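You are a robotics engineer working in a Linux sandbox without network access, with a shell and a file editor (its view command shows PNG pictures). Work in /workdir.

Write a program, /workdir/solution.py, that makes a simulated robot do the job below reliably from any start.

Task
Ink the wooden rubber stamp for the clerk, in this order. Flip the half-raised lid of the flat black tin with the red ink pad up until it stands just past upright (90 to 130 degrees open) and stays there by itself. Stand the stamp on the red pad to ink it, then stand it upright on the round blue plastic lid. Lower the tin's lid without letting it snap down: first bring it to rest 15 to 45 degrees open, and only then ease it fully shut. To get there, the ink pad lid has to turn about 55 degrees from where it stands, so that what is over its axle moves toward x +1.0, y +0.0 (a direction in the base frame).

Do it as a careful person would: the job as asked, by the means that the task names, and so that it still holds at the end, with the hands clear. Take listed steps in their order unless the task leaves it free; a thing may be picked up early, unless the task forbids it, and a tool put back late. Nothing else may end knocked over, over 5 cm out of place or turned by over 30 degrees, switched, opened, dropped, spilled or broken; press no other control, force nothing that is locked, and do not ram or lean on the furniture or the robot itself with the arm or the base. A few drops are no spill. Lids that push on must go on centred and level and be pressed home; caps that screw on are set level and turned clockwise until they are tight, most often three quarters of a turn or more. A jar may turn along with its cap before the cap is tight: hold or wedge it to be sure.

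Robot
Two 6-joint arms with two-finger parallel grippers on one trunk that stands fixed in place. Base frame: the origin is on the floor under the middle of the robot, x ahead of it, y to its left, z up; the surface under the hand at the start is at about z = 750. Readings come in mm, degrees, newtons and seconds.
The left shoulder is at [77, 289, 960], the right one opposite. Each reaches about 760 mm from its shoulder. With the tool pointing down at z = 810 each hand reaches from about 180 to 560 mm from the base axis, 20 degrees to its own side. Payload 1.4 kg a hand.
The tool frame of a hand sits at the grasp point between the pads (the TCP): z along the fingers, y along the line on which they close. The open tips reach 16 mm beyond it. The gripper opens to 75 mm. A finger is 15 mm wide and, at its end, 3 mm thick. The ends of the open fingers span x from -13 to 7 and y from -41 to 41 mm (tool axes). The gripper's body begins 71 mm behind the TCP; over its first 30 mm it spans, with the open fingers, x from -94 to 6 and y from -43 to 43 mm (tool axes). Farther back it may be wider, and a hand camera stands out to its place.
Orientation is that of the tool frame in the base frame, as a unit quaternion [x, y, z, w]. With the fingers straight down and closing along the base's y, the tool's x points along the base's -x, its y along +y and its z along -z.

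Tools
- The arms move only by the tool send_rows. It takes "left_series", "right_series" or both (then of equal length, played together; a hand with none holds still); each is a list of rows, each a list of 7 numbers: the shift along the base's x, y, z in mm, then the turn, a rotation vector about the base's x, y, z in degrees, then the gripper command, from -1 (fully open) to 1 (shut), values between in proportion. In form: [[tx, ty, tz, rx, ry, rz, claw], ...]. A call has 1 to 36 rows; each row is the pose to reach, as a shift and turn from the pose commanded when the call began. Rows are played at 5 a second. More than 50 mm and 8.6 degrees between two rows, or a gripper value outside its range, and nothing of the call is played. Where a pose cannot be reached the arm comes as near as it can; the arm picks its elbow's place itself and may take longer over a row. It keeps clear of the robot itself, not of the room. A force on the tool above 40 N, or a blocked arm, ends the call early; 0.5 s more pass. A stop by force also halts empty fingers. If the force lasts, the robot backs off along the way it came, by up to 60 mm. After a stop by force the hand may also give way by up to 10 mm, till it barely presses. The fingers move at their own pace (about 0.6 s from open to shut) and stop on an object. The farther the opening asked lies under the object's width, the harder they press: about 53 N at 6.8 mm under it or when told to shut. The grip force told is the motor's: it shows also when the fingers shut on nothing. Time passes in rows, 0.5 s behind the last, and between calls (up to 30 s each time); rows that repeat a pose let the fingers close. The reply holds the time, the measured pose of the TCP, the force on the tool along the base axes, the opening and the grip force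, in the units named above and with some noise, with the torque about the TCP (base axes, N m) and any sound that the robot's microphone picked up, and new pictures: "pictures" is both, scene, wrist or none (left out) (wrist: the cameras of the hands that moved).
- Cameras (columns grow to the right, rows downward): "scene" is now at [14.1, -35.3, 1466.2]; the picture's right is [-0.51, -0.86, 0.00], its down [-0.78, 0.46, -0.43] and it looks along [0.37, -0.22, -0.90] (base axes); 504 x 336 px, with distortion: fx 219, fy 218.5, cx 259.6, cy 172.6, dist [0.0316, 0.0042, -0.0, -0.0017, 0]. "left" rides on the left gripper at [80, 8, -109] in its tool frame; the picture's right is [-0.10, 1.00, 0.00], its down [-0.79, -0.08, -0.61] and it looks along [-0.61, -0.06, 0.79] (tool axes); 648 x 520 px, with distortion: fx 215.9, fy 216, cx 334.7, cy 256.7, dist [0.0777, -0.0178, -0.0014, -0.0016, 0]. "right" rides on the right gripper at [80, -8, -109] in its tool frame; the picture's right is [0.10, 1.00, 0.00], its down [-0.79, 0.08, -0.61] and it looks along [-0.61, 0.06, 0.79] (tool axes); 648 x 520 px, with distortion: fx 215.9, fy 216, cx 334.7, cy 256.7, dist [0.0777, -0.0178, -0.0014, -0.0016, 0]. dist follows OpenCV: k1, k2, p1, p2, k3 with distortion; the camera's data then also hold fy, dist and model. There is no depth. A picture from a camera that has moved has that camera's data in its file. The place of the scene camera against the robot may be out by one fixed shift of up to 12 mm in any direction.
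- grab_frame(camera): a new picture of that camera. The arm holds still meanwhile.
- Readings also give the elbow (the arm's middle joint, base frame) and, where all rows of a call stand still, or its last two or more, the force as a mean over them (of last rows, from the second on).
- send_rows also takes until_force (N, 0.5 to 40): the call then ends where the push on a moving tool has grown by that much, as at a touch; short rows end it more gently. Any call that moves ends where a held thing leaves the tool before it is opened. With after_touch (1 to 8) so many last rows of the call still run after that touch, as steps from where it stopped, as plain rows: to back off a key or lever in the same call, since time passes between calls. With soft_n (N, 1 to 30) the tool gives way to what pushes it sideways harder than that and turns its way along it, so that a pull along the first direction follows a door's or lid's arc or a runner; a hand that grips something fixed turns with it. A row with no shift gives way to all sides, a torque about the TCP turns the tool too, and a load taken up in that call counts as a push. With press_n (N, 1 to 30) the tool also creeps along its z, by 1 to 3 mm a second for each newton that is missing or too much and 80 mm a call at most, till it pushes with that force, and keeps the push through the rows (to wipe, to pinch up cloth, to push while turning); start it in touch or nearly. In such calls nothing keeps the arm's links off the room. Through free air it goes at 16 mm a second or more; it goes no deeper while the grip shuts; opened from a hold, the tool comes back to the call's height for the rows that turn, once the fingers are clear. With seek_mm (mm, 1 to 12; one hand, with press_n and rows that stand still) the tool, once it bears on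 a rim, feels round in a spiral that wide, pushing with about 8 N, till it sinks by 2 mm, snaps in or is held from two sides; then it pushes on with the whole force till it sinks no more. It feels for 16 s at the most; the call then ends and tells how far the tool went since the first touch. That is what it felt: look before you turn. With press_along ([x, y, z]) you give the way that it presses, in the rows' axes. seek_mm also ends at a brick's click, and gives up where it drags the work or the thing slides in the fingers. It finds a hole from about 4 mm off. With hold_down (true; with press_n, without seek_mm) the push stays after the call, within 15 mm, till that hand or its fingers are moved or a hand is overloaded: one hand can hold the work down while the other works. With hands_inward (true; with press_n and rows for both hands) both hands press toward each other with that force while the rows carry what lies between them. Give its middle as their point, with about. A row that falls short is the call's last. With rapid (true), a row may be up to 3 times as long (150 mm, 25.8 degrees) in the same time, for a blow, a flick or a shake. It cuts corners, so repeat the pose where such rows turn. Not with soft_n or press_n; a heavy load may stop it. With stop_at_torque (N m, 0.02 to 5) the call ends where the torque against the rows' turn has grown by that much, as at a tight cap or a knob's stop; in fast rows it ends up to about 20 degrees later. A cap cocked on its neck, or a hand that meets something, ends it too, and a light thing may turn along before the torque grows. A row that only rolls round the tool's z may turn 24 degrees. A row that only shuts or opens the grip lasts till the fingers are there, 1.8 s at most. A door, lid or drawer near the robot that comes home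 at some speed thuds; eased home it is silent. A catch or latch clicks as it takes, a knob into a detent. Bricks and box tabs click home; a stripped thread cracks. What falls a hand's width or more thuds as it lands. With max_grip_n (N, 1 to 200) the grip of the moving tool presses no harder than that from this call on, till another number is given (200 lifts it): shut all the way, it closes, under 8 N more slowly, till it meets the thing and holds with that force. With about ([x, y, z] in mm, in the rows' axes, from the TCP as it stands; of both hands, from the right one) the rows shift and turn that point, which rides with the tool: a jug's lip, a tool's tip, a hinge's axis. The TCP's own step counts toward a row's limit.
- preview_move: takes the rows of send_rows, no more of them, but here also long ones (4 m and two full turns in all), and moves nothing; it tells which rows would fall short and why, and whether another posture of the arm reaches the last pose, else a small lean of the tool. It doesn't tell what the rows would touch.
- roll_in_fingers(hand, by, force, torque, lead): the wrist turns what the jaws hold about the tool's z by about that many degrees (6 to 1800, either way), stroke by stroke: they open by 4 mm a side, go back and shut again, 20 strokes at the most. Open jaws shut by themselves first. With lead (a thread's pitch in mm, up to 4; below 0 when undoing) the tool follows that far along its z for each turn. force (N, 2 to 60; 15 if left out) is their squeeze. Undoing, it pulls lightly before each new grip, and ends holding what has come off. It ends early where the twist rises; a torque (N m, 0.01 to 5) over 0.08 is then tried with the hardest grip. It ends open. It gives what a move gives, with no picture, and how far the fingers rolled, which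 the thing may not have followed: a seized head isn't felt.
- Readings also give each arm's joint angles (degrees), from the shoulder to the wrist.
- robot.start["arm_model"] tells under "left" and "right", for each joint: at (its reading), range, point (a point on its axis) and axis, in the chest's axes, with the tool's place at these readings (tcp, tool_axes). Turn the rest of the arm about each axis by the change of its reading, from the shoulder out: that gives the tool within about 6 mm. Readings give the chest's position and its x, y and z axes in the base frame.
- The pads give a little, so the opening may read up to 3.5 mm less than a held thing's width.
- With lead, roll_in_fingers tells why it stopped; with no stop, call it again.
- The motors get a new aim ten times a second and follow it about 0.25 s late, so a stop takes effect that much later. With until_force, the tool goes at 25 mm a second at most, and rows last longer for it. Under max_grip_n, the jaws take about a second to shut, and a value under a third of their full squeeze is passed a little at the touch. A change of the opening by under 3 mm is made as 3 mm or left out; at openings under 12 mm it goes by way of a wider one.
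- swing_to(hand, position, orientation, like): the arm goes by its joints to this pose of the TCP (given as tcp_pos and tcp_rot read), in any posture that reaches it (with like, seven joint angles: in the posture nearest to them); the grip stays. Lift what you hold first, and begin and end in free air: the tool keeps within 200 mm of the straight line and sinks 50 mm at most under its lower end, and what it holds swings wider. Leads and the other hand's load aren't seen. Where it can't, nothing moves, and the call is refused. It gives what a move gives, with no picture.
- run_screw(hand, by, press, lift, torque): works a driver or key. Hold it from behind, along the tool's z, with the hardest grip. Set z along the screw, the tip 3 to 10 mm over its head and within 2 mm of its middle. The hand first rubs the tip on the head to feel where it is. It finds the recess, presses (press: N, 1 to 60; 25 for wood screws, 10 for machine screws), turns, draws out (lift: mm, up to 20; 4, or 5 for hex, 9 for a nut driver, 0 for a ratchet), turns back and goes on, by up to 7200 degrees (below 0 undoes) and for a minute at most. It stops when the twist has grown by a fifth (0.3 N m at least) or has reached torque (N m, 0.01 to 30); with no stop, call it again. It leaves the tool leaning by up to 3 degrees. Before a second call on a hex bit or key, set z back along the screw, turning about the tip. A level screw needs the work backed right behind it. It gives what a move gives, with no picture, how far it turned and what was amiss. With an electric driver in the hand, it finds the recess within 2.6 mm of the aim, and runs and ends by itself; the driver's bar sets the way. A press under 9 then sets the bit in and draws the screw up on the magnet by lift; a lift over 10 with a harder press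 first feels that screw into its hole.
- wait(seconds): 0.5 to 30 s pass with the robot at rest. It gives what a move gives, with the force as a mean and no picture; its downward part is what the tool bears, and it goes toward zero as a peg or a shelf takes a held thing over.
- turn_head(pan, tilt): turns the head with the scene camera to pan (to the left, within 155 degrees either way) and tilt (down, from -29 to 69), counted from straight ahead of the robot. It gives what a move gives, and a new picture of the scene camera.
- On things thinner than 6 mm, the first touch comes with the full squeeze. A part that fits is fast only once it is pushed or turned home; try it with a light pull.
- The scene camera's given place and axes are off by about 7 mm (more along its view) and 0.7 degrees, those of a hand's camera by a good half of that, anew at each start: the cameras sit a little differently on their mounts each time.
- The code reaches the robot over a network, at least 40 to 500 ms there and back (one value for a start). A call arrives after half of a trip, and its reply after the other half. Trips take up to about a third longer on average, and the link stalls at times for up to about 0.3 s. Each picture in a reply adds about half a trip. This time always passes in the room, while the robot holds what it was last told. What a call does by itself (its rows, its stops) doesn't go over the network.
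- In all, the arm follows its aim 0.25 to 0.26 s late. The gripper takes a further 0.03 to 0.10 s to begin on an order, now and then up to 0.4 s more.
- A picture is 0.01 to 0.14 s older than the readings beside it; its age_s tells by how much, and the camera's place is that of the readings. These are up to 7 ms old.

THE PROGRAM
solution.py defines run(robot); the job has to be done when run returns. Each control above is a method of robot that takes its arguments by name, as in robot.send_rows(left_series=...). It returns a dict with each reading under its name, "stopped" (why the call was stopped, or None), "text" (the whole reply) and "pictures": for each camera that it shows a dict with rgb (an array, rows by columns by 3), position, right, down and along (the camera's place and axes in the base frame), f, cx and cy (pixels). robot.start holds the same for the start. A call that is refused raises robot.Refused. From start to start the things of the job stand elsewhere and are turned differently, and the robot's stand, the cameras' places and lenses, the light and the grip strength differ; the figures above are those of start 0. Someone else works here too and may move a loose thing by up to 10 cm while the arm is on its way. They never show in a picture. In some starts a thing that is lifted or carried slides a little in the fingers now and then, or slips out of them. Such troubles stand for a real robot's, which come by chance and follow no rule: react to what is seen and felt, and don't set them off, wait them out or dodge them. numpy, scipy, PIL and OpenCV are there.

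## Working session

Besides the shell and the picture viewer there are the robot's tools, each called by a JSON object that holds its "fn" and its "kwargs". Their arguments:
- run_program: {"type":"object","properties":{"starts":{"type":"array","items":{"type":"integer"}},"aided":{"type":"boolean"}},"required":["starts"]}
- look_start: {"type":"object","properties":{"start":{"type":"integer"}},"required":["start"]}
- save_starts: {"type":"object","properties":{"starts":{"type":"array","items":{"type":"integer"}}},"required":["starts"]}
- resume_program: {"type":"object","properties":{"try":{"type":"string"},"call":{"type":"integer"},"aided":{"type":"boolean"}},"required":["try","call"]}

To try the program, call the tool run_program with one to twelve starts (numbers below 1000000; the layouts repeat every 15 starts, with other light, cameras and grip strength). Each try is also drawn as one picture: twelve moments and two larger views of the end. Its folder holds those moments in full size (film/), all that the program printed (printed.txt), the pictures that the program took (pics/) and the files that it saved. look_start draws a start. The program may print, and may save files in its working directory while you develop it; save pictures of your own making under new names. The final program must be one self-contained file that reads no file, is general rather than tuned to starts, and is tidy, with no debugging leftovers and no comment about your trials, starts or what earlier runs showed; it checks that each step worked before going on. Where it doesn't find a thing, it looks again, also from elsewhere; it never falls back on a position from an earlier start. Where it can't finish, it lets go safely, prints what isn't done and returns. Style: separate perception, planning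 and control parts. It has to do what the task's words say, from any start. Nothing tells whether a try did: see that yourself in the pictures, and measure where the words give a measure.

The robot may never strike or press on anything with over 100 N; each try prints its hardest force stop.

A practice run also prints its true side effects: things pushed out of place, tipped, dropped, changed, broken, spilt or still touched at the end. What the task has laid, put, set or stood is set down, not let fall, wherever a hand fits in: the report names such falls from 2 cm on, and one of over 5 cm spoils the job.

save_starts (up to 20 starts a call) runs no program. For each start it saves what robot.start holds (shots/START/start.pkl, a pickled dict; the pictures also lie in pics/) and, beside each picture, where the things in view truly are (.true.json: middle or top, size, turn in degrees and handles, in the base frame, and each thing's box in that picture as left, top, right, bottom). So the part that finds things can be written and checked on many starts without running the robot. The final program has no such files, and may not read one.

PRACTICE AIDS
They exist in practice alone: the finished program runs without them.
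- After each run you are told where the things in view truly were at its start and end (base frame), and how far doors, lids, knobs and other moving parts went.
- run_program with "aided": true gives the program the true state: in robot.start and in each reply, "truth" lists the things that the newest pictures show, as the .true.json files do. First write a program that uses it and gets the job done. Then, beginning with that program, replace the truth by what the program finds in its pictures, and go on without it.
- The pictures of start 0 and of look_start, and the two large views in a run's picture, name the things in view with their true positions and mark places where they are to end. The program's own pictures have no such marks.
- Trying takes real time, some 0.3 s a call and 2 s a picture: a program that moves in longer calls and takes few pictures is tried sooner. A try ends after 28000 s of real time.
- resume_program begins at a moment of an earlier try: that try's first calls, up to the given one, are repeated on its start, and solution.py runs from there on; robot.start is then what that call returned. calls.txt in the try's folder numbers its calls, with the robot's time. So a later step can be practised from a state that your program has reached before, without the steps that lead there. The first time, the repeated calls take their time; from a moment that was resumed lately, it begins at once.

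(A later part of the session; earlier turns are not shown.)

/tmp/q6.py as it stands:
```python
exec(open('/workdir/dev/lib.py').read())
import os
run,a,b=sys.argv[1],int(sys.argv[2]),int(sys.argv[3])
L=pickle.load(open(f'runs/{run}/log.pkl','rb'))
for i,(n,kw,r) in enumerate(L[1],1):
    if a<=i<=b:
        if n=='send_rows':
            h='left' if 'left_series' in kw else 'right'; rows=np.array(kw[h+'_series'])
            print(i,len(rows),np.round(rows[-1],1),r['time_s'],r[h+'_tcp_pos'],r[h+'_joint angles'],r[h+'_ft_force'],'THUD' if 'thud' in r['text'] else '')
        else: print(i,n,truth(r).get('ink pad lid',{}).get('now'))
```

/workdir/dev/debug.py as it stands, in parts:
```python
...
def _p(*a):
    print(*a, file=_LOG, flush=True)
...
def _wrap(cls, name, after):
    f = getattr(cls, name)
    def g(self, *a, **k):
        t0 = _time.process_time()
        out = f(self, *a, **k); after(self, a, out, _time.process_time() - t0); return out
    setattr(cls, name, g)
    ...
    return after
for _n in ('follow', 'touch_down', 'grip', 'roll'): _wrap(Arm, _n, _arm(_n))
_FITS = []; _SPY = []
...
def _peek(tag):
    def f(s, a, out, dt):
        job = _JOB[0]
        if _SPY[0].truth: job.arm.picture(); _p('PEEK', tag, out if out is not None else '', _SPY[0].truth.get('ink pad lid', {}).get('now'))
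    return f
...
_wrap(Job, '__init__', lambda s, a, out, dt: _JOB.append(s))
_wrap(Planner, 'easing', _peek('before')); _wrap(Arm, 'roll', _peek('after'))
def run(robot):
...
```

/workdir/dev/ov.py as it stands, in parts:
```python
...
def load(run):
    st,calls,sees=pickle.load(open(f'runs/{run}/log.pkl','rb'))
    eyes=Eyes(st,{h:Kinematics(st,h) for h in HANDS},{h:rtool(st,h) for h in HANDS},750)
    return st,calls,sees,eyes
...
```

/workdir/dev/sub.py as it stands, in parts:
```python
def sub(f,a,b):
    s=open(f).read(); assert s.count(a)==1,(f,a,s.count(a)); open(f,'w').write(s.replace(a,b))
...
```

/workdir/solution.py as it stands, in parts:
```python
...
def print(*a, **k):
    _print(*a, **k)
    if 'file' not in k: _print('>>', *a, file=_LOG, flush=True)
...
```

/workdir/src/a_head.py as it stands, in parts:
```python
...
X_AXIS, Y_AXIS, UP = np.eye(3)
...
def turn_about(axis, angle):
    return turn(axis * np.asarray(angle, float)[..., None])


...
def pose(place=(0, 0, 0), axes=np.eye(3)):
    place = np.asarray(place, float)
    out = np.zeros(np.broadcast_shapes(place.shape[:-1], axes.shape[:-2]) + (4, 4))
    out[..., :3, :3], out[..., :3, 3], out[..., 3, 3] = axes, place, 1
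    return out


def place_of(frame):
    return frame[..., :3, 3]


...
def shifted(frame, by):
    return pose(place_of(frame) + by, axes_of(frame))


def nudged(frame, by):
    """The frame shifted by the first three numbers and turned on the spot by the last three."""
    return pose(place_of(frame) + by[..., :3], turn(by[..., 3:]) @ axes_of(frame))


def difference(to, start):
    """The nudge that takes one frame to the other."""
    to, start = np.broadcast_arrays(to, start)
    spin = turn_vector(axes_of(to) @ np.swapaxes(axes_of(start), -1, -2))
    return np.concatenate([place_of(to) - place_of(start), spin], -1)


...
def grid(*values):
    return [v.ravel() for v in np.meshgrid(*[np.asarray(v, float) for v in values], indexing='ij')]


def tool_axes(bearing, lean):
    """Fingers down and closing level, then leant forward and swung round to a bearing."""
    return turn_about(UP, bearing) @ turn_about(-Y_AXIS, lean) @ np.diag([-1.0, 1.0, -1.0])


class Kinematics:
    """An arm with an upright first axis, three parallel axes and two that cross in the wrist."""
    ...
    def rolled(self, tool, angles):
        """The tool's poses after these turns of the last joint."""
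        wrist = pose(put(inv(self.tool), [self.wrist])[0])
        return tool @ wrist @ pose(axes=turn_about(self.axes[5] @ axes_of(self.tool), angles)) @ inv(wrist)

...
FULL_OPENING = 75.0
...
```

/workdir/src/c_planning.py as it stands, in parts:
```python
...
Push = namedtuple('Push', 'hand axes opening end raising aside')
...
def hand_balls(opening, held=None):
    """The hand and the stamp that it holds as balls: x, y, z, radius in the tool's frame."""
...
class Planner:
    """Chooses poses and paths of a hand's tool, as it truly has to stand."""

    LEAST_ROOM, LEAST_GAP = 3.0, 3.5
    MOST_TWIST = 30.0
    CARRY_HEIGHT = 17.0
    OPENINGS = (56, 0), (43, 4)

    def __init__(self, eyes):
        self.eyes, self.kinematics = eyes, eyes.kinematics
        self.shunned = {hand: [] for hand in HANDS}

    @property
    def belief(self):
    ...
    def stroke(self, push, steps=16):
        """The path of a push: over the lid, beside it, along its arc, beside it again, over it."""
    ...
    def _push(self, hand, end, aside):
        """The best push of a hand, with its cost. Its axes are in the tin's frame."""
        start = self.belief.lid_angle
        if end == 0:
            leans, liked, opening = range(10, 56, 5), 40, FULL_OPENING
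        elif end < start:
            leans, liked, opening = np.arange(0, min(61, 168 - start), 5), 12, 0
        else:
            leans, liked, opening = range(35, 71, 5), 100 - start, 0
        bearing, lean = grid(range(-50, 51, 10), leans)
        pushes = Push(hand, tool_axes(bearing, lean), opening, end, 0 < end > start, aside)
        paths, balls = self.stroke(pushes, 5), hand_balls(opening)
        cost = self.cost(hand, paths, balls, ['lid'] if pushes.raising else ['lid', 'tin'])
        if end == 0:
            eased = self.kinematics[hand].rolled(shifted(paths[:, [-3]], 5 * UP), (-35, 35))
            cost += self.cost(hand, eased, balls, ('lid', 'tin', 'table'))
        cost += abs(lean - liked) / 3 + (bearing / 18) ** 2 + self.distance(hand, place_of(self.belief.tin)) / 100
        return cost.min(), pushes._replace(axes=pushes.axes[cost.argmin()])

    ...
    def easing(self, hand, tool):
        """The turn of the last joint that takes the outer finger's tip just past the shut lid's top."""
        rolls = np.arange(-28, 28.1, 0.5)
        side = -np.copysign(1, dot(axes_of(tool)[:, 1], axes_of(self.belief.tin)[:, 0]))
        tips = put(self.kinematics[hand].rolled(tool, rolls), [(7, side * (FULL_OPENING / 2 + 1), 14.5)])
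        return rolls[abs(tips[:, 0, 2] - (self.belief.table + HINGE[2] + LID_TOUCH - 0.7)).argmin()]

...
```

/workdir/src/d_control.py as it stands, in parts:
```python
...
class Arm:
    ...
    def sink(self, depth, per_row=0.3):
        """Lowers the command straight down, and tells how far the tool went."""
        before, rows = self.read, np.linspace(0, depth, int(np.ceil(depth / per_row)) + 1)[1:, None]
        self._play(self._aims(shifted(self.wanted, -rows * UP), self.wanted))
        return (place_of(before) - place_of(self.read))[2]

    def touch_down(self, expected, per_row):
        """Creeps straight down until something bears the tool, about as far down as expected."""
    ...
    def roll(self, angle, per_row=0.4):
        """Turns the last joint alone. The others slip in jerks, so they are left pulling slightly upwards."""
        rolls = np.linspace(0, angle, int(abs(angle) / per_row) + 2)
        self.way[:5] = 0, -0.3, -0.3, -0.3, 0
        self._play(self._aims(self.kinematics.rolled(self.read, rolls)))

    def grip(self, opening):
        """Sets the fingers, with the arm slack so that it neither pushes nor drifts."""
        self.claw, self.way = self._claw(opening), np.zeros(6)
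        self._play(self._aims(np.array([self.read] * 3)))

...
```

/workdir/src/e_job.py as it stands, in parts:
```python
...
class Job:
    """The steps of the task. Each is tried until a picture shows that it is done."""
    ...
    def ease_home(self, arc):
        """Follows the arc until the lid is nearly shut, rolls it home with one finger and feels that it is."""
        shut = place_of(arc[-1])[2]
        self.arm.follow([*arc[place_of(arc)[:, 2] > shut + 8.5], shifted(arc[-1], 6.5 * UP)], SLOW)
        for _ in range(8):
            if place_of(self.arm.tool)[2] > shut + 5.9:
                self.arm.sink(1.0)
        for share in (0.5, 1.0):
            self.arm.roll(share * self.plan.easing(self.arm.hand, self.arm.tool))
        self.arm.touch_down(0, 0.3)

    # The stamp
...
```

```bash
cd /workdir; cat dev/sab6.py; tail -22 runs/033_start75/trace.txt | cut -c1-200; python /tmp/q6.py 033_start75 18 32; sed -n 1,215p src/a_head.py | grep -n "def \|^class \|^[A-Z_, ]* = " | cut -c1-170
```

```text
# short job for closing statistics: survey, lower, shut
def run(robot):
    spy = _Spy(robot); _SPY.append(spy)
    try:
        job = Job(spy)
        print([job.attempt(s) for s in (job.survey, lambda: job.set_lid(31, 17, 42), job.shut_lid)])
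        print('THUD' if any('thud' in c[2]['text'] for c in _CALLS) else 'silent')
    except Exception:
        print(_tb.format_exc())
    finally:
        _pickle.dump((robot.start, _CALLS, [(n, h, o, b.__dict__) for n, h, o, b in _SEES]), open('log.pkl', 'wb'))
        TRUE {'ink pad l': 26.4, 'rubber st': ([574.0, -168.0, 789.0], -83.0, 0), 'ink pad': ([420.0, 50.0, 757.0], -90.0, 0), 'tub lid': ([350.0, -150.0, 755.0], -90.0, 0)}
PUSH 0.1s (0,) left b10 l40
[16] 35s left grip [422.2  47.6 869.1] b-1 l10  fr [74 30 18] sag [ -6 -16   2] Fz -0.2 w 74.6
[17] 38s left follow [422.7  46.3 867.5] b10 l40 miss [-1.1  0.9 -1.1] fr [79 44 26] sag [-12   2  -8] Fz -0.3 w 74.6
[18] SEE left 0.3s ['stamp', 'tin'] ['1.00/365/2', '-', '0.95/104/0'] tab 748.9 tin [418.9  48.3  -0.5  26.4] +-0.2 blue [ 347.3 -151.3] stamp None [ 571.5 -171.6  811.1] yaw -83 tilt 0.1 
        TRUE {'ink pad l': 26.4, 'rubber st': ([574.0, -168.0, 789.0], -83.0, 0), 'ink pad': ([420.0, 50.0, 757.0], -90.0, 0), 'tub lid': ([350.0, -150.0, 755.0], -90.0, 0)}
[19] 41s left follow [420.2  48.4 829.6] b9 l40 miss [ 0.9 -1.   1.6] fr [82 29 18] sag [ -8 -17   7] Fz 2.9 w 74.6
[20] SEE left 0.3s ['stamp', 'tin'] ['0.81/313/1', '-', '0.94/104/0'] tab 748.9 tin [418.9  48.4  -0.4  26.5] +-0.1 blue [ 347.5 -151.3] stamp None [ 571.8 -171.6  811.1] yaw -83 tilt 0.1 
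        TRUE {'ink pad l': 26.4, 'rubber st': ([574.0, -168.0, 789.0], -83.0, 0), 'ink pad': ([420.0, 50.0, 757.0], -90.0, 0), 'tub lid': ([350.0, -150.0, 755.0], -90.0, 0)}
[21] 46s left follow [403.5  47.4 792.7] b9 l40 miss [0.  0.2 0.3] fr [78 36 26] sag [-14  -7  -4] Fz 1.8 w 74.6
PEEK before 17.5 3.6
[24] 53s left roll [406.   40.5 793.2] b16 l40  fr [78 36 26] sag [-14  -7  -4] Fz -0.5 w 74.6
PEEK after  0.5
PEEK before 14.0 0.5
[28] 62s left roll [413.1  31.  798.5] b27 l41  fr [78 36 26] sag [-14  -7  -4] Fz 0.0 w 74.6
PEEK after  -0.0
[31] 68s left touch_down [413.6  29.6 797.6] b27 l41  fr [78 36 26] sag [-14  -7  -4] Fz 5.3 w 74.6
[32] 71s left follow [404.5  47.5 844.6] b10 l40 miss [-1.   0.1 -0.2] fr [80 35 30] sag [-17  -5   1] Fz -3.1 w 74.6
[33] SEE left 0.4s ['blue', 'stamp', 'tin'] ['0.97/191/2', '0.76/32/2', '0.94/96/2'] tab 749.0 tin [420.5  48.6  -0.5   0.9] +-0.6 blue [ 347.9 -151.1] stamp None [ 572.1 -171.6  811.6] yaw -83 tilt 0
        TRUE {'ink pad l': -0.0, 'rubber st': ([574.0, -168.0, 789.0], -83.0, 0), 'ink pad': ([420.0, 50.0, 757.0], -90.0, 0), 'tub lid': ([350.0, -150.0, 755.0], -90.0, 0)}
>> [True, True, True]
>> silent
18 grab_frame 26.4
19 7 [ -2.8   1.3 -47.1   1.1   0.8  -0.   -1. ] 40.9 [419.7, 40.8, 837.8] [44.6, 28.4, 0.0, 108.7, 14.1, 123.8, 42.0] [-0.8, -0.5, 2.9] 
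20 grab_frame 26.4
21 17 [-17.1  -1.  -38.5  -0.   -0.1  -0.   -1. ] 45.6 [403.1, 39.0, 799.3] [46.6, 31.9, 0.0, 113.5, 6.9, 124.8, 44.0] [0.3, -0.2, 1.8] 
22 4 [-0.1 -0.1 -1.1  0.   0.1 -0.  -1. ] 47.1 [402.9, 39.3, 798.4] [46.6, 32.0, 0.0, 113.7, 6.6, 124.8, 44.0] [-0.2, 0.8, 1.8] 
23 grab_frame 3.6
24 23 [ 5.1 -9.8  9.1 -7.2 -1.8  6.3 -1. ] 52.7 [405.3, 32.1, 799.6] [46.6, 31.9, 0.0, 113.6, 6.5, 124.9, 52.6] [1.7, -1.7, -0.5] 
25 grab_frame 0.5
26 grab_frame 0.5
27 19 [ 2.7 -5.7  1.8 -4.8 -1.   5.1 -1. ] 57.9 [408.2, 28.6, 801.7] [46.6, 31.9, 0.0, 113.5, 6.7, 125.8, 59.4] [1.7, -1.2, -0.6] 
28 18 [ 1.9 -4.9  1.1 -4.8 -0.8  5.  -1. ] 62.2 [411.8, 22.4, 804.7] [46.6, 31.8, 0.0, 113.4, 6.5, 125.8, 66.6] [-1.2, 1.9, 0.0] 
29 grab_frame -0.0
30 9 [ -3.2   3.3 -11.5   0.9   0.8   0.   -1. ] 65.1 [412.4, 21.1, 804.2] [46.5, 31.9, 0.0, 113.5, 5.9, 125.7, 66.8] [-0.7, -0.8, 3.3] 
31 9 [-0.5  0.6 -3.   0.1  0.1  0.  -1. ] 67.5 [412.2, 21.0, 803.9] [46.6, 31.9, 0.0, 113.6, 5.6, 125.9, 66.8] [0.5, 0.1, 5.3] 
32 13 [ -2.5  12.9  69.3  14.3   1.8 -16.8  -1. ] 70.9 [403.3, 39.5, 851.9] [46.6, 24.9, 0.0, 110.2, 17.1, 125.0, 44.2] [-0.3, 0.1, -3.1] 
19:HANDS = ('left', 'right')
20:THINGS = ('tin', 'blue', 'stamp')
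23:class Trouble(Exception):
31:X_AXIS, Y_AXIS, UP = np.eye(3)
35:def length(v):
39:def unit(v):
43:def dot(a, b):
47:def wrap(angle, period=360.0):
51:def turn(vector):
59:def turn_about(axis, angle):
63:def turn_vector(matrix):
67:def angle_about(axis, a, b):
72:def heading(v):
76:def apply(matrix, v):
80:def pose(place=(0, 0, 0), axes=np.eye(3)):
87:def place_of(frame):
91:def axes_of(frame):
95:def put(frame, points):
100:def shifted(frame, by):
104:def nudged(frame, by):
109:def difference(to, start):
116:def line(start, end, steps=8):
121:def legs(path, reach):
128:def grid(*values):
132:def tool_axes(bearing, lean):
137:class Kinematics:
140:    def __init__(self, start, hand):
152:    def forward(self, angles):
162:    def inverse(self, tool):
184:    def rolled(self, tool, angles):
189:    def room(self, angles):
194:    def jacobian(self, angles):
199:    def error_basis(self, tool):
209:class Solid:
212:    def __init__(self, corners, material):
```

```bash
cd /workdir; cat > dev/mkroll.sh <<'EOF'
#!/bin/sh
# usage: mkroll.sh RUN HAND TOTAL PER_ROW
cd /workdir
cat src/a_head.py > solution.py
cat >> solution.py <<EOT

import pickle
def run(robot):
    start = pickle.load(open('/workdir/runs/$1/log.pkl', 'rb'))[0]
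    kin = Kinematics(start, '$2'); r = robot.start
    read = pose(r['$2_tcp_pos'], Rotation.from_quat(r['$2_tcp_rot']).as_matrix())
    rolls = np.linspace(0, $3, int(round(abs($3) / $4)) + 1)[1:]
    rows = np.c_[difference(kin.rolled(read, rolls), read), -np.ones(len(rolls))]
    out = robot.send_rows(**{'$2_series': rows.tolist()}, pictures='none')
    print('THUD' if 'thud' in out['text'] else 'silent', np.round(np.subtract(out['$2_joint angles'], r['$2_joint angles']), 1))
EOT
EOF
chmod +x dev/mkroll.sh; dev/mkroll.sh 033_start75 left 18 6; tail -12 solution.py; head -3 runs/033_start75/calls.txt; sed -n 20,25p runs/033_start75/calls.txt
```

```text
import pickle
def run(robot):
    start = pickle.load(open('/workdir/runs/033_start75/log.pkl', 'rb'))[0]
    kin = Kinematics(start, 'left'); r = robot.start
    read = pose(r['left_tcp_pos'], Rotation.from_quat(r['left_tcp_rot']).as_matrix())
    rolls = np.linspace(0, 18, int(round(abs(18) / 6)) + 1)[1:]
    rows = np.c_[difference(kin.rolled(read, rolls), read), -np.ones(len(rolls))]
    out = robot.send_rows(**{'left_series': rows.tolist()}, pictures='none')
    print('THUD' if 'thud' in out['text'] else 'silent', np.round(np.subtract(out['left_joint angles'], r['left_joint angles']), 1))
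1 4.5 s send_rows
2 7.5 s send_rows
3 7.8 s grab_frame
20 41.1 s grab_frame
21 45.6 s send_rows
22 47.1 s send_rows
23 47.3 s grab_frame
24 52.7 s send_rows
25 52.9 s grab_frame
```

{"fn": "resume_program", "kwargs": {"try": "033_start75", "call": 22}}

```text
start 75: the program ran to its end; ended at 49 s after 1 calls; force stops 0; side effects: ink pad lid is still touched; picture: runs/034_start75/film.png
truly, at the start (base frame, mm): ink pad lid middle [441.0, 50.0, 796.0], turned to 54.9 degrees (shut 0.0, open 180.0); rubber stamp middle [574.0, -168.0, 789.0], turned -83.0 degrees; ink pad middle [420.0, 50.0, 757.0], turned -90.0 degrees; tub lid middle [350.0, -150.0, 755.0], turned -90.0 degrees; stiff large envelope middle [522.0, 301.0, 820.0], turned -82.0 degrees; stiff large envelope middle [524.0, 300.0, 821.0], turned -82.0 degrees; stiff large envelope middle [523.0, 305.0, 824.0], turned -82.0 degrees; large envelope middle [523.0, 307.0, 826.0], its own corners [[354.0, 384.0, 826.0], [389.0, 178.0, 826.0], [691.0, 229.0, 826.0], [656.0, 435.0, 826.0]], 100% lying open; stiff large envelope middle [521.0, 306.0, 823.0], turned -82.0 degrees; stiff large envelope middle [520.0, 304.0, 819.0], turned -82.0 degrees; stiff large envelope middle [521.0, 302.0, 817.0], turned -82.0 degrees; stiff large envelope middle [521.0, 302.0, 816.0], turned -82.0 degrees; large envelope middle [529.0, 305.0, 827.0], its own corners [[361.0, 383.0, 829.0], [396.0, 177.0, 827.0], [697.0, 227.0, 829.0], [663.0, 433.0, 826.0]], 100% lying open; stiff large envelope middle [521.0, 307.0, 815.0], turned -82.0 degrees; stiff large envelope middle [521.0, 306.0, 813.0], turned -82.0 degrees; stiff large envelope middle [517.0, 313.0, 809.0], turned -82.0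 degrees
truly, at the end (base frame, mm): ink pad lid middle [420.0, 50.0, 769.0], turned to -0.0 degrees (shut 0.0, open 180.0); rubber stamp middle [574.0, -168.0, 789.0], turned -83.0 degrees; ink pad middle [420.0, 50.0, 757.0], turned -90.0 degrees; tub lid middle [350.0, -150.0, 755.0], turned -90.0 degrees; desk drawer middle [431.0, -33.0, 613.0], slid to 21.0 (shut 0.0, open 320.0); pen cap middle [666.0, -43.0, 756.0], turned -4.0 degrees; stiff large envelope middle [522.0, 301.0, 820.0], turned -82.0 degrees; stiff large envelope middle [524.0, 300.0, 821.0], turned -82.0 degrees; stiff large envelope middle [521.0, 302.0, 816.0], turned -82.0 degrees; stiff large envelope middle [520.0, 304.0, 819.0], turned -82.0 degrees; stiff large envelope middle [521.0, 306.0, 813.0], turned -82.0 degrees; stiff large envelope middle [514.0, 310.0, 797.0], turned -84.0 degrees; stiff large envelope middle [513.0, 310.0, 796.0], turned -84.0 degrees; stiff large envelope middle [521.0, 307.0, 815.0], turned -82.0 degrees; stiff large envelope middle [523.0, 305.0, 824.0], turned -82.0 degrees; stiff large envelope middle [521.0, 306.0, 823.0], turned -82.0 degrees
truly, parts that move: ink pad lid turns from 0 (shut) to 180 (open) degrees: 54.9 at the start, -0 to 54.9 on the way, -0 at the end; desk drawer slides from 0 (shut) to 320 (open) mm: 21 at the start, 21 to 21 on the way, 21 at the end
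silent [ 0.   0.1  0.   0.1  0.4  2.5 17.3]
```

```bash
cd /workdir; dev/mkroll.sh 033_start75 left 24 12; sed -i "s/pictures='none')$/pictures='none', rapid=True)/" solution.py; tail -2 solution.py
```

```text
    out = robot.send_rows(**{'left_series': rows.tolist()}, pictures='none', rapid=True)
    print('THUD' if 'thud' in out['text'] else 'silent', np.round(np.subtract(out['left_joint angles'], r['left_joint angles']), 1))
```

{"fn": "resume_program", "kwargs": {"try": "033_start75", "call": 22}}

```text
start 75: the program ran to its end; ended at 48 s after 1 calls; force stops 0; side effects: ink pad lid is still touched; picture: runs/035_start75/film.png
truly, at the start (base frame, mm): ink pad lid middle [441.0, 50.0, 796.0], turned to 54.9 degrees (shut 0.0, open 180.0); rubber stamp middle [574.0, -168.0, 789.0], turned -83.0 degrees; ink pad middle [420.0, 50.0, 757.0], turned -90.0 degrees; tub lid middle [350.0, -150.0, 755.0], turned -90.0 degrees; stiff large envelope middle [522.0, 301.0, 820.0], turned -82.0 degrees; stiff large envelope middle [524.0, 300.0, 821.0], turned -82.0 degrees; stiff large envelope middle [523.0, 305.0, 824.0], turned -82.0 degrees; large envelope middle [523.0, 307.0, 826.0], its own corners [[354.0, 384.0, 826.0], [389.0, 178.0, 826.0], [691.0, 229.0, 826.0], [656.0, 435.0, 826.0]], 100% lying open; stiff large envelope middle [521.0, 306.0, 823.0], turned -82.0 degrees; stiff large envelope middle [520.0, 304.0, 819.0], turned -82.0 degrees; stiff large envelope middle [521.0, 302.0, 817.0], turned -82.0 degrees; stiff large envelope middle [521.0, 302.0, 816.0], turned -82.0 degrees; large envelope middle [529.0, 305.0, 827.0], its own corners [[361.0, 383.0, 829.0], [396.0, 177.0, 827.0], [697.0, 227.0, 829.0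], [663.0, 433.0, 826.0]], 100% lying open; stiff large envelope middle [521.0, 307.0, 815.0], turned -82.0 degrees; stiff large envelope middle [521.0, 306.0, 813.0], turned -82.0 degrees; stiff large envelope middle [517.0, 313.0, 809.0], turned -82.0 degrees
truly, at the end (base frame, mm): ink pad lid middle [420.0, 49.0, 769.0], turned to -0.0 degrees (shut 0.0, open 180.0); rubber stamp middle [574.0, -168.0, 789.0], turned -83.0 degrees; ink pad middle [420.0, 49.0, 757.0], turned -90.0 degrees; tub lid middle [350.0, -150.0, 755.0], turned -90.0 degrees; desk drawer middle [431.0, -33.0, 613.0], slid to 21.0 (shut 0.0, open 320.0); pen cap middle [666.0, -43.0, 756.0], turned -4.0 degrees; stiff large envelope middle [522.0, 301.0, 820.0], turned -82.0 degrees; stiff large envelope middle [524.0, 300.0, 821.0], turned -82.0 degrees; stiff large envelope middle [521.0, 302.0, 816.0], turned -82.0 degrees; stiff large envelope middle [521.0, 302.0, 817.0], turned -82.0 degrees; stiff large envelope middle [520.0, 304.0, 819.0], turned -82.0 degrees; stiff large envelope middle [521.0, 306.0, 813.0], turned -82.0 degrees; stiff large envelope middle [514.0, 310.0, 797.0], turned -84.0 degrees; stiff large envelope middle [513.0, 310.0, 796.0], turned -84.0 degrees; stiff large envelope middle [521.0, 307.0, 815.0], turned -82.0 degrees; stiff large envelope middle [523.0, 305.0, 824.0], turned -82.0 degrees
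truly, parts that move: ink pad lid turns from 0 (shut) to 180 (open) degrees: 54.9 at the start, -0 to 54.9 on the way, -0 at the end; desk drawer slides from 0 (shut) to 320 (open) mm: 21 at the start, 21 to 21 on the way, 21 at the end
THUD [-0.2  0.1  0.  -0.1  1.1  3.3 22.8]
```

```bash
cd /workdir; python /tmp/q6.py 033_start77 21 29; python /tmp/q6.py 033_start80 20 28
cat > dev/mkstep.sh <<'EOF'
#!/bin/sh
# usage: mkstep.sh RUN HAND CALL : replays that call's rows one by one
cd /workdir
cat src/a_head.py > solution.py
cat >> solution.py <<EOT

import pickle
def run(robot):
    L = pickle.load(open('/workdir/runs/$1/log.pkl', 'rb'))
    rows = np.array(L[1][$3 - 1][1]['$2_series']); r = robot.start
    base = pose(); aims = nudged(base, rows[:, :6]); last = base
    f = open('steps.txt', 'w')
    for aim in aims:
        out = robot.send_rows(**{'$2_series': [[*difference(aim, last).tolist(), -1]]}, pictures='wrist'); last = aim
        T = {t['name']: t for t in out['truth']}
        print(T['ink pad lid']['now'], T['ink pad']['centre'], out['$2_tcp_pos'], np.round(np.subtract(out['$2_joint angles'], r['$2_joint angles']), 1), 'THUD' if 'thud' in out['text'] else '', file=f, flush=True)
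EOT
EOF
chmod +x dev/mkstep.sh
```

```text
21 7 [ -2.6  -0.5 -46.9   0.3   1.5  -0.2  -1. ] 48.5 [472.9, 147.2, 834.3] [26.4, 24.9, 0.0, 115.6, 4.2, 113.6, 29.3] [-0.7, 1.3, 2.7] 
22 grab_frame 27.8
23 18 [-18.    0.8 -40.7   0.4  -0.    0.2  -1. ] 53.8 [455.2, 148.0, 791.4] [27.6, 29.0, 0.0, 121.6, -4.6, 114.3, 30.7] [0.8, 0.0, 2.1] 
24 grab_frame 3.4
25 22 [ 6.8 -7.8  9.  -6.1 -1.9  6.4 -1. ] 59.8 [457.6, 142.0, 792.4] [27.5, 28.9, 0.0, 121.6, -4.8, 114.3, 39.1] [3.4, -2.6, -2.2] THUD
26 grab_frame -0.0
27 grab_frame -0.0
28 28 [ 3.8 -7.3  2.1 -7.1 -1.5  8.  -1. ] 67.5 [464.5, 134.9, 796.5] [27.5, 28.9, 0.0, 121.4, -5.4, 115.0, 49.2] [-0.5, -0.2, -0.6] 
29 grab_frame -0.0
20 18 [-21.8  -0.3 -40.9   0.1  -0.3  -0.1  -1. ] 39.0 [503.7, 144.4, 795.4] [25.6, 35.7, 0.0, 109.2, -0.6, 114.0, 24.1] [1.6, 0.7, 2.4] 
21 grab_frame 5.5
22 26 [ 7.1 -9.4 10.7 -7.2 -2.6  7.1 -1. ] 44.9 [506.6, 137.9, 796.1] [25.4, 35.7, 0.0, 109.2, -0.9, 114.0, 33.7] [0.1, -1.3, 1.0] 
23 grab_frame 2.0
24 grab_frame 2.0
25 34 [ 4.8 -8.4  2.2 -8.7 -2.   9.5 -1. ] 52.5 [511.5, 128.3, 799.0] [25.6, 35.7, 0.0, 109.0, -1.0, 114.4, 46.5] [-2.5, 2.3, -0.2] THUD
26 grab_frame -0.0
27 9 [ -4.2   2.  -12.7   0.5   1.1  -0.   -1. ] 55.0 [512.7, 128.0, 798.6] [25.5, 35.7, 0.0, 109.3, -1.9, 114.3, 46.7] [-1.3, 1.0, 3.2] 
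28 9 [-1.4  0.6 -3.7  0.1  0.2 -0.  -1. ] 57.4 [512.6, 127.7, 798.3] [25.5, 35.8, 0.0, 109.4, -2.1, 114.4, 46.7] [-1.3, -0.3, 3.2] 
```

```bash
cd /workdir; dev/mkstep.sh 033_start77 left 25
```

```text
(no output)
```

{"fn": "resume_program", "kwargs": {"try": "033_start77", "call": 24, "aided": true}}

```text
start 77: the program ran to its end; ended at 82 s after 22 calls; force stops 0; side effects: none; picture: runs/036_start77/film.png
truly, at the start (base frame, mm): ink pad lid middle [491.0, 150.0, 796.0], turned to 54.9 degrees (shut 0.0, open 180.0); rubber stamp middle [644.0, -21.0, 789.0], turned 98.0 degrees; ink pad middle [470.0, 150.0, 757.0], turned -90.0 degrees; tub lid middle [400.0, -50.0, 755.0], turned -90.0 degrees; stiff large envelope middle [572.0, 401.0, 820.0], turned -82.0 degrees; stiff large envelope middle [574.0, 400.0, 821.0], turned -82.0 degrees; stiff large envelope middle [573.0, 405.0, 824.0], turned -82.0 degrees; stiff large envelope middle [571.0, 406.0, 823.0], turned -82.0 degrees; large envelope middle [573.0, 407.0, 826.0], its own corners [[404.0, 484.0, 826.0], [439.0, 278.0, 826.0], [741.0, 329.0, 826.0], [706.0, 535.0, 826.0]], 100% lying open; stiff large envelope middle [570.0, 404.0, 819.0], turned -82.0 degrees; stiff large envelope middle [571.0, 402.0, 817.0], turned -82.0 degrees; stiff large envelope middle [571.0, 402.0, 816.0], turned -82.0 degrees; large envelope middle [579.0, 405.0, 827.0], its own corners [[411.0, 483.0, 829.0], [446.0, 277.0, 827.0], [747.0, 327.0, 829.0], [713.0, 533.0, 826.0]], 100% lying open; stiff large envelope middle [571.0, 407.0, 815.0], turned -82.0 degrees; stiff large envelope middle [571.0, 406.0, 813.0], turned -82.0 degrees; stiff large envelope middle [567.0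, 413.0, 809.0], turned -82.0 degrees
truly, at the end (base frame, mm): ink pad lid middle [470.0, 150.0, 770.0], turned to 1.7 degrees (shut 0.0, open 180.0); rubber stamp middle [644.0, -21.0, 789.0], turned 98.0 degrees; ink pad middle [470.0, 150.0, 757.0], turned -90.0 degrees; tub lid middle [400.0, -50.0, 755.0], turned -90.0 degrees; desk drawer middle [481.0, 67.0, 613.0], slid to 21.0 (shut 0.0, open 320.0); pen cap middle [716.0, 57.0, 756.0], turned -4.0 degrees; stiff large envelope middle [572.0, 401.0, 820.0], turned -82.0 degrees; stiff large envelope middle [574.0, 400.0, 821.0], turned -82.0 degrees; stiff large envelope middle [571.0, 402.0, 816.0], turned -82.0 degrees; stiff large envelope middle [571.0, 402.0, 817.0], turned -82.0 degrees; stiff large envelope middle [570.0, 404.0, 819.0], turned -82.0 degrees; stiff large envelope middle [571.0, 406.0, 813.0], turned -82.0 degrees; stiff large envelope middle [564.0, 410.0, 797.0], turned -84.0 degrees; stiff large envelope middle [563.0, 410.0, 796.0], turned -84.0 degrees; stiff large envelope middle [571.0, 407.0, 815.0], turned -82.0 degrees; stiff large envelope middle [573.0, 405.0, 824.0], turned -82.0 degrees
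truly, parts that move: ink pad lid turns from 0 (shut) to 180 (open) degrees: 54.9 at the start, 1.7 to 54.9 on the way, 1.7 at the end; desk drawer slides from 0 (shut) to 320 (open) mm: 21 at the start, 21 to 21 on the way, 21 at the end
```

```bash
cd /workdir; cat runs/$(ls runs | tail -1)/steps.txt
```

```text
3.3 [470.0, 150.0, 757.0] [456.7, 147.1, 792.5] [-0.1 -0.1  0.   0.  -0.4  0.   0. ] 
3.3 [470.0, 150.0, 757.0] [456.7, 146.8, 792.3] [ 0.  -0.1  0.   0.  -0.4  0.1  0.4] 
3.3 [470.0, 150.0, 757.0] [457.3, 146.4, 792.8] [ 0.  -0.1  0.   0.  -0.5  0.1  0.9] 
3.3 [470.0, 150.0, 757.0] [457.3, 146.5, 792.6] [ 0.  -0.1  0.   0.  -0.5  0.1  0.8] 
3.3 [470.0, 150.0, 757.0] [457.3, 147.2, 792.5] [-0.3 -0.1  0.   0.  -0.4 -0.1  1.3] 
3.3 [470.0, 150.0, 757.0] [457.1, 145.8, 792.7] [ 0.  -0.1  0.   0.  -0.4  0.1  1.7] 
3.1 [470.0, 150.0, 757.0] [457.3, 145.5, 792.6] [-0.2 -0.1  0.   0.  -0.4 -0.2  2.1] 
3.1 [470.0, 150.0, 757.0] [457.5, 145.2, 792.8] [-0.1 -0.1  0.  -0.1 -0.4  0.   2.4] 
2.8 [470.0, 150.0, 757.0] [457.5, 144.1, 793.0] [ 0.  -0.1  0.  -0.1 -0.4  0.   3.1] 
2.5 [470.0, 150.0, 757.0] [457.0, 145.2, 792.6] [-0.1 -0.1  0.  -0.1 -0.2 -0.1  3.2] 
2.5 [470.0, 150.0, 757.0] [458.0, 144.1, 793.2] [-0.1 -0.1  0.  -0.1 -0.5 -0.1  3.6] 
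2.5 [470.0, 150.0, 757.0] [457.7, 142.7, 793.0] [ 0.1 -0.1  0.  -0.1 -0.5  0.   4.3] 
2.5 [470.0, 150.0, 757.0] [457.8, 143.5, 793.2] [ 0.  -0.1  0.  -0.1 -0.3  0.2  4.9] 
2.5 [470.0, 150.0, 757.0] [457.8, 143.4, 793.3] [ 0.  -0.1  0.  -0.1 -0.3  0.2  4.9] 
2.5 [470.0, 150.0, 757.0] [459.0, 143.1, 793.6] [-0.1 -0.1  0.  -0.1 -0.6  0.2  5.3] 
2.3 [470.0, 150.0, 757.0] [458.4, 142.8, 793.4] [ 0.  -0.1  0.  -0.1 -0.4  0.2  5.8] 
2.0 [470.0, 150.0, 757.0] [458.6, 142.4, 793.4] [-0.1 -0.1  0.  -0.1 -0.4  0.   6.3] 
2.0 [470.0, 150.0, 757.0] [458.6, 142.4, 793.4] [-0.1 -0.1  0.  -0.1 -0.4  0.   6.3] 
2.0 [470.0, 150.0, 757.0] [459.9, 141.4, 794.1] [-0.1 -0.1  0.  -0.1 -0.8  0.   6.8] 
2.0 [470.0, 150.0, 757.0] [459.4, 141.2, 793.8] [ 0.  -0.1  0.  -0.1 -0.7  0.   7.2] 
1.8 [470.0, 150.0, 757.0] [459.4, 140.9, 793.8] [ 0.  -0.1  0.  -0.1 -0.6  0.   7.6] 
1.7 [470.0, 150.0, 757.0] [459.6, 140.2, 793.9] [ 0.  -0.1  0.  -0.1 -0.6  0.   8.1] 
```

```bash
cd /workdir; cat > dev/mkopen.sh <<'EOF'
#!/bin/sh
# usage: mkopen.sh RUN HAND ROLL STEP ROWS_PER_STEP
cd /workdir
cat src/a_head.py > solution.py
cat >> solution.py <<EOT

import pickle
def run(robot):
    start = pickle.load(open('/workdir/runs/$1/log.pkl', 'rb'))[0]
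    kin = Kinematics(start, '$2'); r = robot.start
    read = pose(r['$2_tcp_pos'], Rotation.from_quat(r['$2_tcp_rot']).as_matrix())
    claw = lambda w: 1 - 2 * w / 75
    f = open('steps.txt', 'w')
    def send(rows, pictures='wrist'):
        out = robot.send_rows(**{'$2_series': np.array(rows, float).tolist()}, pictures=pictures)
        T = {t['name']: t for t in out['truth']}
        print(T['ink pad lid']['now'], T['ink pad']['centre'], out['time_s'], out['$2_grip_width'], out['$2_tcp_pos'], np.round(np.subtract(out['$2_joint angles'], r['$2_joint angles']), 1), out['$2_ft_force'], 'THUD' if 'thud' in out['text'] else '', file=f, flush=True)
    send([[0] * 6 + [claw(14)]] * 3)
    rolls = np.linspace(0, $3, 12)[1:]
    send(np.c_[difference(kin.rolled(read, rolls), read), np.full(len(rolls), claw(14))])
    ws = np.arange(14 + $4, 75, $4)
    for part in np.array_split(ws, 6):
        send([[0] * 6 + [claw(w)] for w in np.repeat(part, $5)])
EOT
EOF
chmod +x dev/mkopen.sh; dev/mkopen.sh 033_start75 left 35 3.3 1
```

```text
(no output)
```

{"fn": "resume_program", "kwargs": {"try": "033_start75", "call": 22, "aided": true}}

```text
start 75: the program ran to its end; ended at 61 s after 8 calls; force stops 0; side effects: ink pad lid is still touched; picture: runs/037_start75/film.png
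truly, at the start (base frame, mm): ink pad lid middle [441.0, 50.0, 796.0], turned to 54.9 degrees (shut 0.0, open 180.0); rubber stamp middle [574.0, -168.0, 789.0], turned -83.0 degrees; ink pad middle [420.0, 50.0, 757.0], turned -90.0 degrees; tub lid middle [350.0, -150.0, 755.0], turned -90.0 degrees; stiff large envelope middle [522.0, 301.0, 820.0], turned -82.0 degrees; stiff large envelope middle [524.0, 300.0, 821.0], turned -82.0 degrees; stiff large envelope middle [523.0, 305.0, 824.0], turned -82.0 degrees; large envelope middle [523.0, 307.0, 826.0], its own corners [[354.0, 384.0, 826.0], [389.0, 178.0, 826.0], [691.0, 229.0, 826.0], [656.0, 435.0, 826.0]], 100% lying open; stiff large envelope middle [521.0, 306.0, 823.0], turned -82.0 degrees; stiff large envelope middle [520.0, 304.0, 819.0], turned -82.0 degrees; stiff large envelope middle [521.0, 302.0, 817.0], turned -82.0 degrees; stiff large envelope middle [521.0, 302.0, 816.0], turned -82.0 degrees; large envelope middle [529.0, 305.0, 827.0], its own corners [[361.0, 383.0, 829.0], [396.0, 177.0, 827.0], [697.0, 227.0, 829.0], [663.0, 433.0, 826.0]], 100% lying open; stiff large envelope middle [521.0, 307.0, 815.0], turned -82.0 degrees; stiff large envelope middle [521.0, 306.0, 813.0], turned -82.0 degrees; stiff large envelope middle [517.0, 313.0, 809.0], turned -82.0 degrees
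truly, at the end (base frame, mm): ink pad lid middle [420.0, 51.0, 769.0], turned to -0.0 degrees (shut 0.0, open 180.0); rubber stamp middle [574.0, -168.0, 789.0], turned -83.0 degrees; ink pad middle [420.0, 51.0, 757.0], turned -90.0 degrees; tub lid middle [350.0, -150.0, 755.0], turned -90.0 degrees; desk drawer middle [431.0, -33.0, 613.0], slid to 21.0 (shut 0.0, open 320.0); pen cap middle [666.0, -43.0, 756.0], turned -4.0 degrees; ballpoint pen middle [664.0, -99.0, 755.0], turned -4.0 degrees; stiff large envelope middle [522.0, 301.0, 820.0], turned -82.0 degrees; stiff large envelope middle [524.0, 300.0, 821.0], turned -82.0 degrees; stiff large envelope middle [521.0, 302.0, 816.0], turned -82.0 degrees; stiff large envelope middle [521.0, 302.0, 817.0], turned -82.0 degrees; stiff large envelope middle [520.0, 304.0, 819.0], turned -82.0 degrees; stiff large envelope middle [521.0, 306.0, 813.0], turned -82.0 degrees; stiff large envelope middle [523.0, 305.0, 824.0], turned -82.0 degrees; stiff large envelope middle [521.0, 307.0, 815.0], turned -82.0 degrees; stiff large envelope middle [521.0, 306.0, 823.0], turned -82.0 degrees
truly, parts that move: ink pad lid turns from 0 (shut) to 180 (open) degrees: 54.9 at the start, -0 to 54.9 on the way, -0 at the end; desk drawer slides from 0 (shut) to 320 (open) mm: 21 at the start, 21 to 21 on the way, 21 at the end
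```

```bash
cd /workdir; cat runs/$(ls runs | tail -1)/steps.txt
```

```text
1.2 [420.0, 50.0, 757.0] 48.8 13.9 [402.4, 39.0, 797.3] [ 0.1  0.2  0.   0.2 -0.2  0.3  0.3] [-0.8, 1.3, 2.1] 
1.2 [420.0, 50.0, 757.0] 51.9 13.9 [410.2, 15.5, 800.8] [ 0.1  0.2  0.   0.2  0.1  0.3 35.3] [-1.5, 2.7, 1.4] 
1.2 [420.0, 50.0, 757.0] 53.4 24.1 [410.5, 15.6, 800.8] [ 0.1  0.2  0.   0.2  0.   0.2 35.4] [1.0, -0.2, 0.4] 
-0.0 [420.0, 50.0, 757.0] 54.8 33.7 [410.7, 15.5, 800.7] [ 0.1  0.2  0.   0.3 -0.1  0.3 35.4] [0.2, 0.7, 0.5] THUD
-0.0 [420.0, 50.0, 757.0] 56.2 43.2 [413.0, 13.2, 802.7] [ 0.1  0.2  0.   0.1 -0.7  0.4 35.5] [0.7, -0.2, 1.9] 
-0.0 [420.0, 50.0, 757.0] 57.6 53.1 [416.0, 10.7, 804.9] [ 0.1  0.2  0.   0.  -1.5  0.4 35.5] [1.0, -0.8, 0.7] 
-0.0 [420.0, 51.0, 757.0] 59.0 63.7 [417.9, 7.3, 807.3] [ 0.2  0.2  0.  -0.2 -2.2  0.4 35.7] [-0.6, -0.1, 1.2] 
-0.0 [420.0, 51.0, 757.0] 60.4 73.3 [420.6, 5.7, 809.7] [ 0.1  0.1  0.  -0.2 -3.   0.3 35.6] [1.2, -1.2, 2.3] 
```

```bash
cd /workdir; cat src/a_head.py > solution.py; cat >> solution.py <<'EOT'

def run(robot):
    r = robot.start
    claw = lambda w: 1 - 2 * w / 75
    f = open('steps.txt', 'w')
    def show(tag, out):
        print(tag, out['time_s'], out['left_grip_width'], out['left_tcp_pos'], np.round(np.subtract(out['left_joint angles'], r['left_joint angles']), 1), 'THUD' if 'thud' in out['text'] else '', file=f, flush=True)
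    def send(tag, rows):
        show(tag, robot.send_rows(left_series=np.array(rows, float).tolist(), pictures='none'))
    show('start', r)
    for i in range(3): show('wait', robot.wait(seconds=0.7))
    for i in range(5): send('zero', [[0] * 6 + [-1]] * 2)
    for i in range(3): show('wait', robot.wait(seconds=0.7))
    for w in (0, 75, 0, 75): send('claw', [[0] * 6 + [claw(w)]] * 3)
    for i in range(3): show('wait', robot.wait(seconds=0.7))
    for i in range(8): send('tiny', [[0, 0, 0.05, 0, 0, 0, -1]])
EOT
```

```text
(no output)
```

{"fn": "resume_program", "kwargs": {"try": "033_start75", "call": 19}}

```text
start 75: the program ran to its end; ended at 73 s after 26 calls; force stops 0; side effects: none; picture: runs/038_start75/film.png
truly, at the start (base frame, mm): ink pad lid middle [441.0, 50.0, 796.0], turned to 54.9 degrees (shut 0.0, open 180.0); rubber stamp middle [574.0, -168.0, 789.0], turned -83.0 degrees; ink pad middle [420.0, 50.0, 757.0], turned -90.0 degrees; tub lid middle [350.0, -150.0, 755.0], turned -90.0 degrees; stiff large envelope middle [522.0, 301.0, 820.0], turned -82.0 degrees; stiff large envelope middle [524.0, 300.0, 821.0], turned -82.0 degrees; stiff large envelope middle [523.0, 305.0, 824.0], turned -82.0 degrees; large envelope middle [523.0, 307.0, 826.0], its own corners [[354.0, 384.0, 826.0], [389.0, 178.0, 826.0], [691.0, 229.0, 826.0], [656.0, 435.0, 826.0]], 100% lying open; stiff large envelope middle [521.0, 306.0, 823.0], turned -82.0 degrees; stiff large envelope middle [520.0, 304.0, 819.0], turned -82.0 degrees; stiff large envelope middle [521.0, 302.0, 817.0], turned -82.0 degrees; stiff large envelope middle [521.0, 302.0, 816.0], turned -82.0 degrees; large envelope middle [529.0, 305.0,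 827.0], its own corners [[361.0, 383.0, 829.0], [396.0, 177.0, 827.0], [697.0, 227.0, 829.0], [663.0, 433.0, 826.0]], 100% lying open; stiff large envelope middle [521.0, 307.0, 815.0], turned -82.0 degrees; stiff large envelope middle [521.0, 306.0, 813.0], turned -82.0 degrees; stiff large envelope middle [517.0, 313.0, 809.0], turned -82.0 degrees
truly, at the end (base frame, mm): ink pad lid middle [427.0, 50.0, 784.0], turned to 26.4 degrees (shut 0.0, open 180.0); rubber stamp middle [574.0, -168.0, 789.0], turned -83.0 degrees; ink pad middle [420.0, 50.0, 757.0], turned -90.0 degrees; tub lid middle [350.0, -150.0, 755.0], turned -90.0 degrees; desk drawer middle [431.0, -33.0, 613.0], slid to 21.0 (shut 0.0, open 320.0); stiff large envelope middle [522.0, 301.0, 820.0], turned -82.0 degrees; stiff large envelope middle [524.0, 300.0, 821.0], turned -82.0 degrees; pen cap middle [666.0, -43.0, 756.0], turned -4.0 degrees; stiff large envelope middle [521.0, 302.0, 816.0], turned -82.0 degrees; stiff large envelope middle [520.0, 304.0, 819.0], turned -82.0 degrees; stiff large envelope middle [523.0, 305.0, 824.0], turned -82.0 degrees; stiff large envelope middle [521.0, 306.0, 813.0], turned -82.0 degrees; stiff large envelope middle [521.0, 306.0, 823.0], turned -82.0 degrees; stiff large envelope middle [521.0, 307.0, 815.0], turned -82.0 degrees; large envelope middle [523.0, 307.0, 826.0], its own corners [[354.0, 384.0, 826.0], [389.0, 178.0, 826.0], [691.0, 229.0, 826.0], [656.0, 435.0, 826.0]], 100% lying open; large envelope middle [529.0, 305.0, 827.0], its own corners [[361.0, 383.0, 829.0], [396.0, 177.0, 827.0], [697.0, 227.0, 829.0], [663.0, 433.0, 826.0]], 100% lying open
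truly, parts that move: ink pad lid turns from 0 (shut) to 180 (open) degrees: 54.9 at the start, 26.4 to 54.9 on the way, 26.4 at the end; desk drawer slides from 0 (shut) to 320 (open) mm: 21 at the start, 21 to 21 on the way, 21 at the end
```

```bash
cd /workdir; cat runs/$(ls runs | tail -1)/steps.txt
```

```text
start 40.9 74.6 [419.5, 41.0, 837.5] [0. 0. 0. 0. 0. 0. 0.] 
wait 42.3 74.6 [419.2, 40.7, 837.6] [0.1 0.  0.  0.  0.  0.1 0. ] 
wait 43.7 74.6 [419.2, 40.8, 837.5] [0.1 0.  0.  0.  0.  0.1 0. ] 
wait 45.1 74.6 [419.1, 40.8, 837.4] [0.1 0.  0.  0.  0.  0.1 0. ] 
zero 46.2 74.6 [419.1, 40.9, 837.3] [0.1 0.  0.  0.  0.  0.1 0. ] 
zero 47.3 74.6 [419.0, 40.9, 837.2] [0.1 0.  0.  0.  0.  0.1 0. ] 
zero 48.4 74.6 [419.0, 40.9, 837.2] [0.1 0.  0.  0.  0.  0.1 0. ] 
zero 49.5 74.6 [419.0, 40.9, 837.2] [0.1 0.  0.  0.  0.  0.1 0. ] 
zero 50.8 74.6 [419.0, 40.9, 837.1] [0.1 0.  0.  0.  0.  0.1 0. ] 
wait 52.2 74.6 [418.9, 40.9, 837.0] [0.1 0.  0.  0.1 0.  0.1 0. ] 
wait 53.6 74.6 [418.9, 41.0, 836.9] [0.1 0.  0.  0.1 0.  0.1 0. ] 
wait 55.0 74.6 [418.8, 41.0, 836.8] [0.1 0.  0.  0.1 0.  0.1 0. ] 
claw 56.7 0.0 [419.0, 41.1, 835.8] [ 0.1  0.2  0.   0.1 -0.1  0.3  0.3] 
claw 58.4 74.9 [419.1, 41.0, 835.7] [ 0.1  0.3  0.   0.1 -0.2  0.3  0.3] 
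claw 60.1 0.0 [419.1, 40.9, 835.8] [ 0.2  0.3  0.   0.1 -0.2  0.3  0.3] 
claw 61.8 74.6 [418.0, 41.8, 834.2] [ 0.2  0.3  0.   0.4 -0.4  0.3  0.3] 
wait 63.2 74.6 [418.0, 41.8, 834.2] [ 0.2  0.3  0.   0.4 -0.5  0.3  0.3] 
wait 64.6 74.6 [417.9, 41.8, 834.1] [ 0.2  0.3  0.   0.5 -0.5  0.3  0.3] 
wait 66.0 74.6 [417.9, 41.8, 834.1] [ 0.2  0.3  0.   0.5 -0.5  0.3  0.3] 
tiny 66.9 74.6 [417.9, 41.8, 834.0] [ 0.2  0.3  0.   0.4 -0.5  0.3  0.3] 
tiny 67.8 74.6 [417.9, 41.7, 834.0] [ 0.2  0.3  0.   0.4 -0.5  0.3  0.3] 
tiny 68.7 74.6 [417.9, 41.7, 834.1] [ 0.2  0.3  0.   0.4 -0.4  0.3  0.3] 
tiny 69.6 74.6 [417.6, 41.5, 834.3] [ 0.2  0.3  0.   0.3 -0.2  0.3  0.3] 
tiny 70.5 74.6 [417.7, 41.6, 834.4] [ 0.2  0.3  0.   0.3 -0.2  0.3  0.3] 
tiny 71.4 74.6 [417.7, 41.6, 834.3] [ 0.2  0.3  0.   0.3 -0.2  0.3  0.3] 
tiny 72.4 74.6 [417.7, 41.6, 834.3] [ 0.2  0.3  0.   0.3 -0.2  0.3  0.3] 
tiny 73.3 74.6 [417.7, 41.6, 834.3] [ 0.2  0.3  0.   0.3 -0.2  0.3  0.3] 
```

```bash
cd /workdir; cp -r src dev/src_before_open; python - <<'EOF'
exec(open('dev/sub.py').read())
sub(C, """            leans, liked, opening = range(10, 56, 5), 40, FULL_OPENING
        elif end < start:
            leans, liked, opening = np.arange(0, min(61, 168 - start), 5), 12, 0
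        else:
            leans, liked, opening = range(35, 71, 5), 100 - start, 0
        bearing, lean = grid(range(-50, 51, 10), leans)
        pushes = Push(hand, tool_axes(bearing, lean), opening, end, 0 < end > start, aside)
        paths, balls = self.stroke(pushes, 5), hand_balls(opening)
        cost = self.cost(hand, paths, balls, ['lid'] if pushes.raising else ['lid', 'tin'])
        if end == 0:
            eased = self.kinematics[hand].rolled(shifted(paths[:, [-3]], 5 * UP), (-35, 35))
            cost += self.cost(hand, eased, balls, ('lid', 'tin', 'table'))
""", """            leans, liked = range(10, 56, 5), 25
        elif end < start:
            leans, liked = np.arange(0, min(61, 168 - start), 5), 12
        else:
            leans, liked = range(35, 71, 5), 100 - start
        bearing, lean = grid(range(-50, 51, 10), leans)
        cant = turn_about(X_AXIS, np.copysign(self.CANT if end == 0 else 0, bearing))
        pushes = Push(hand, turn_about(UP, bearing) @ cant @ tool_axes(0, lean), 0, end, 0 < end > start, aside)
        cost = self.cost(hand, self.stroke(pushes, 5), hand_balls(0), ['lid'] if pushes.raising else ['lid', 'tin'])
""")
sub(C, "    MOST_TWIST = 30.0\n", "    MOST_TWIST, CANT = 30.0, 11.0\n")
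sub(E, """            if place_of(self.arm.tool)[2] > shut + 5.9:
                self.arm.sink(1.0)
        for share in (0.5, 1.0):
            self.arm.roll(share * self.plan.easing(self.arm.hand, self.arm.tool))
        self.arm.touch_down(0, 0.3)
""", """            if place_of(self.arm.tool)[2] > shut + 5.0:
                self.arm.sink(1.0)
        self.arm.grip(0)
        self.arm.grip(FULL_OPENING)
        self.arm.touch_down(0, 0.3)
""")
EOF
sed -n 128,136p src/a_head.py
cp dev/debug.py dev/debug_old.py
python - <<'EOF'
s=open('/workdir/dev/debug.py').read()
s=s.replace("_wrap(Planner, 'easing', _peek('before')); _wrap(Arm, 'roll', _peek('after'))", """_EASE = [0]
_ease = Job.ease_home
def _ease2(s, arc):
    _EASE[0] = 1; _p('SHUTZ', place_of(arc[-1])); _ease(s, arc); _EASE[0] = 0
Job.ease_home = _ease2
_wrap(Arm, 'grip', lambda s, a, out, dt: _EASE[0] and _peek(f'grip{a[0]:.0f}')(s, a, out, dt))""").replace("'grip', 'roll'):", "'grip'):")
open('/workdir/dev/debug.py','w').write(s)
EOF
./build.sh dev/sab6.py
```

```text
def grid(*values):
    return [v.ravel() for v in np.meshgrid(*[np.asarray(v, float) for v in values], indexing='ij')]


def tool_axes(bearing, lean):
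    """Fingers down and closing level, then leant forward and swung round to a bearing."""
    return turn_about(UP, bearing) @ turn_about(-Y_AXIS, lean) @ np.diag([-1.0, 1.0, -1.0])


1764 solution.py
```

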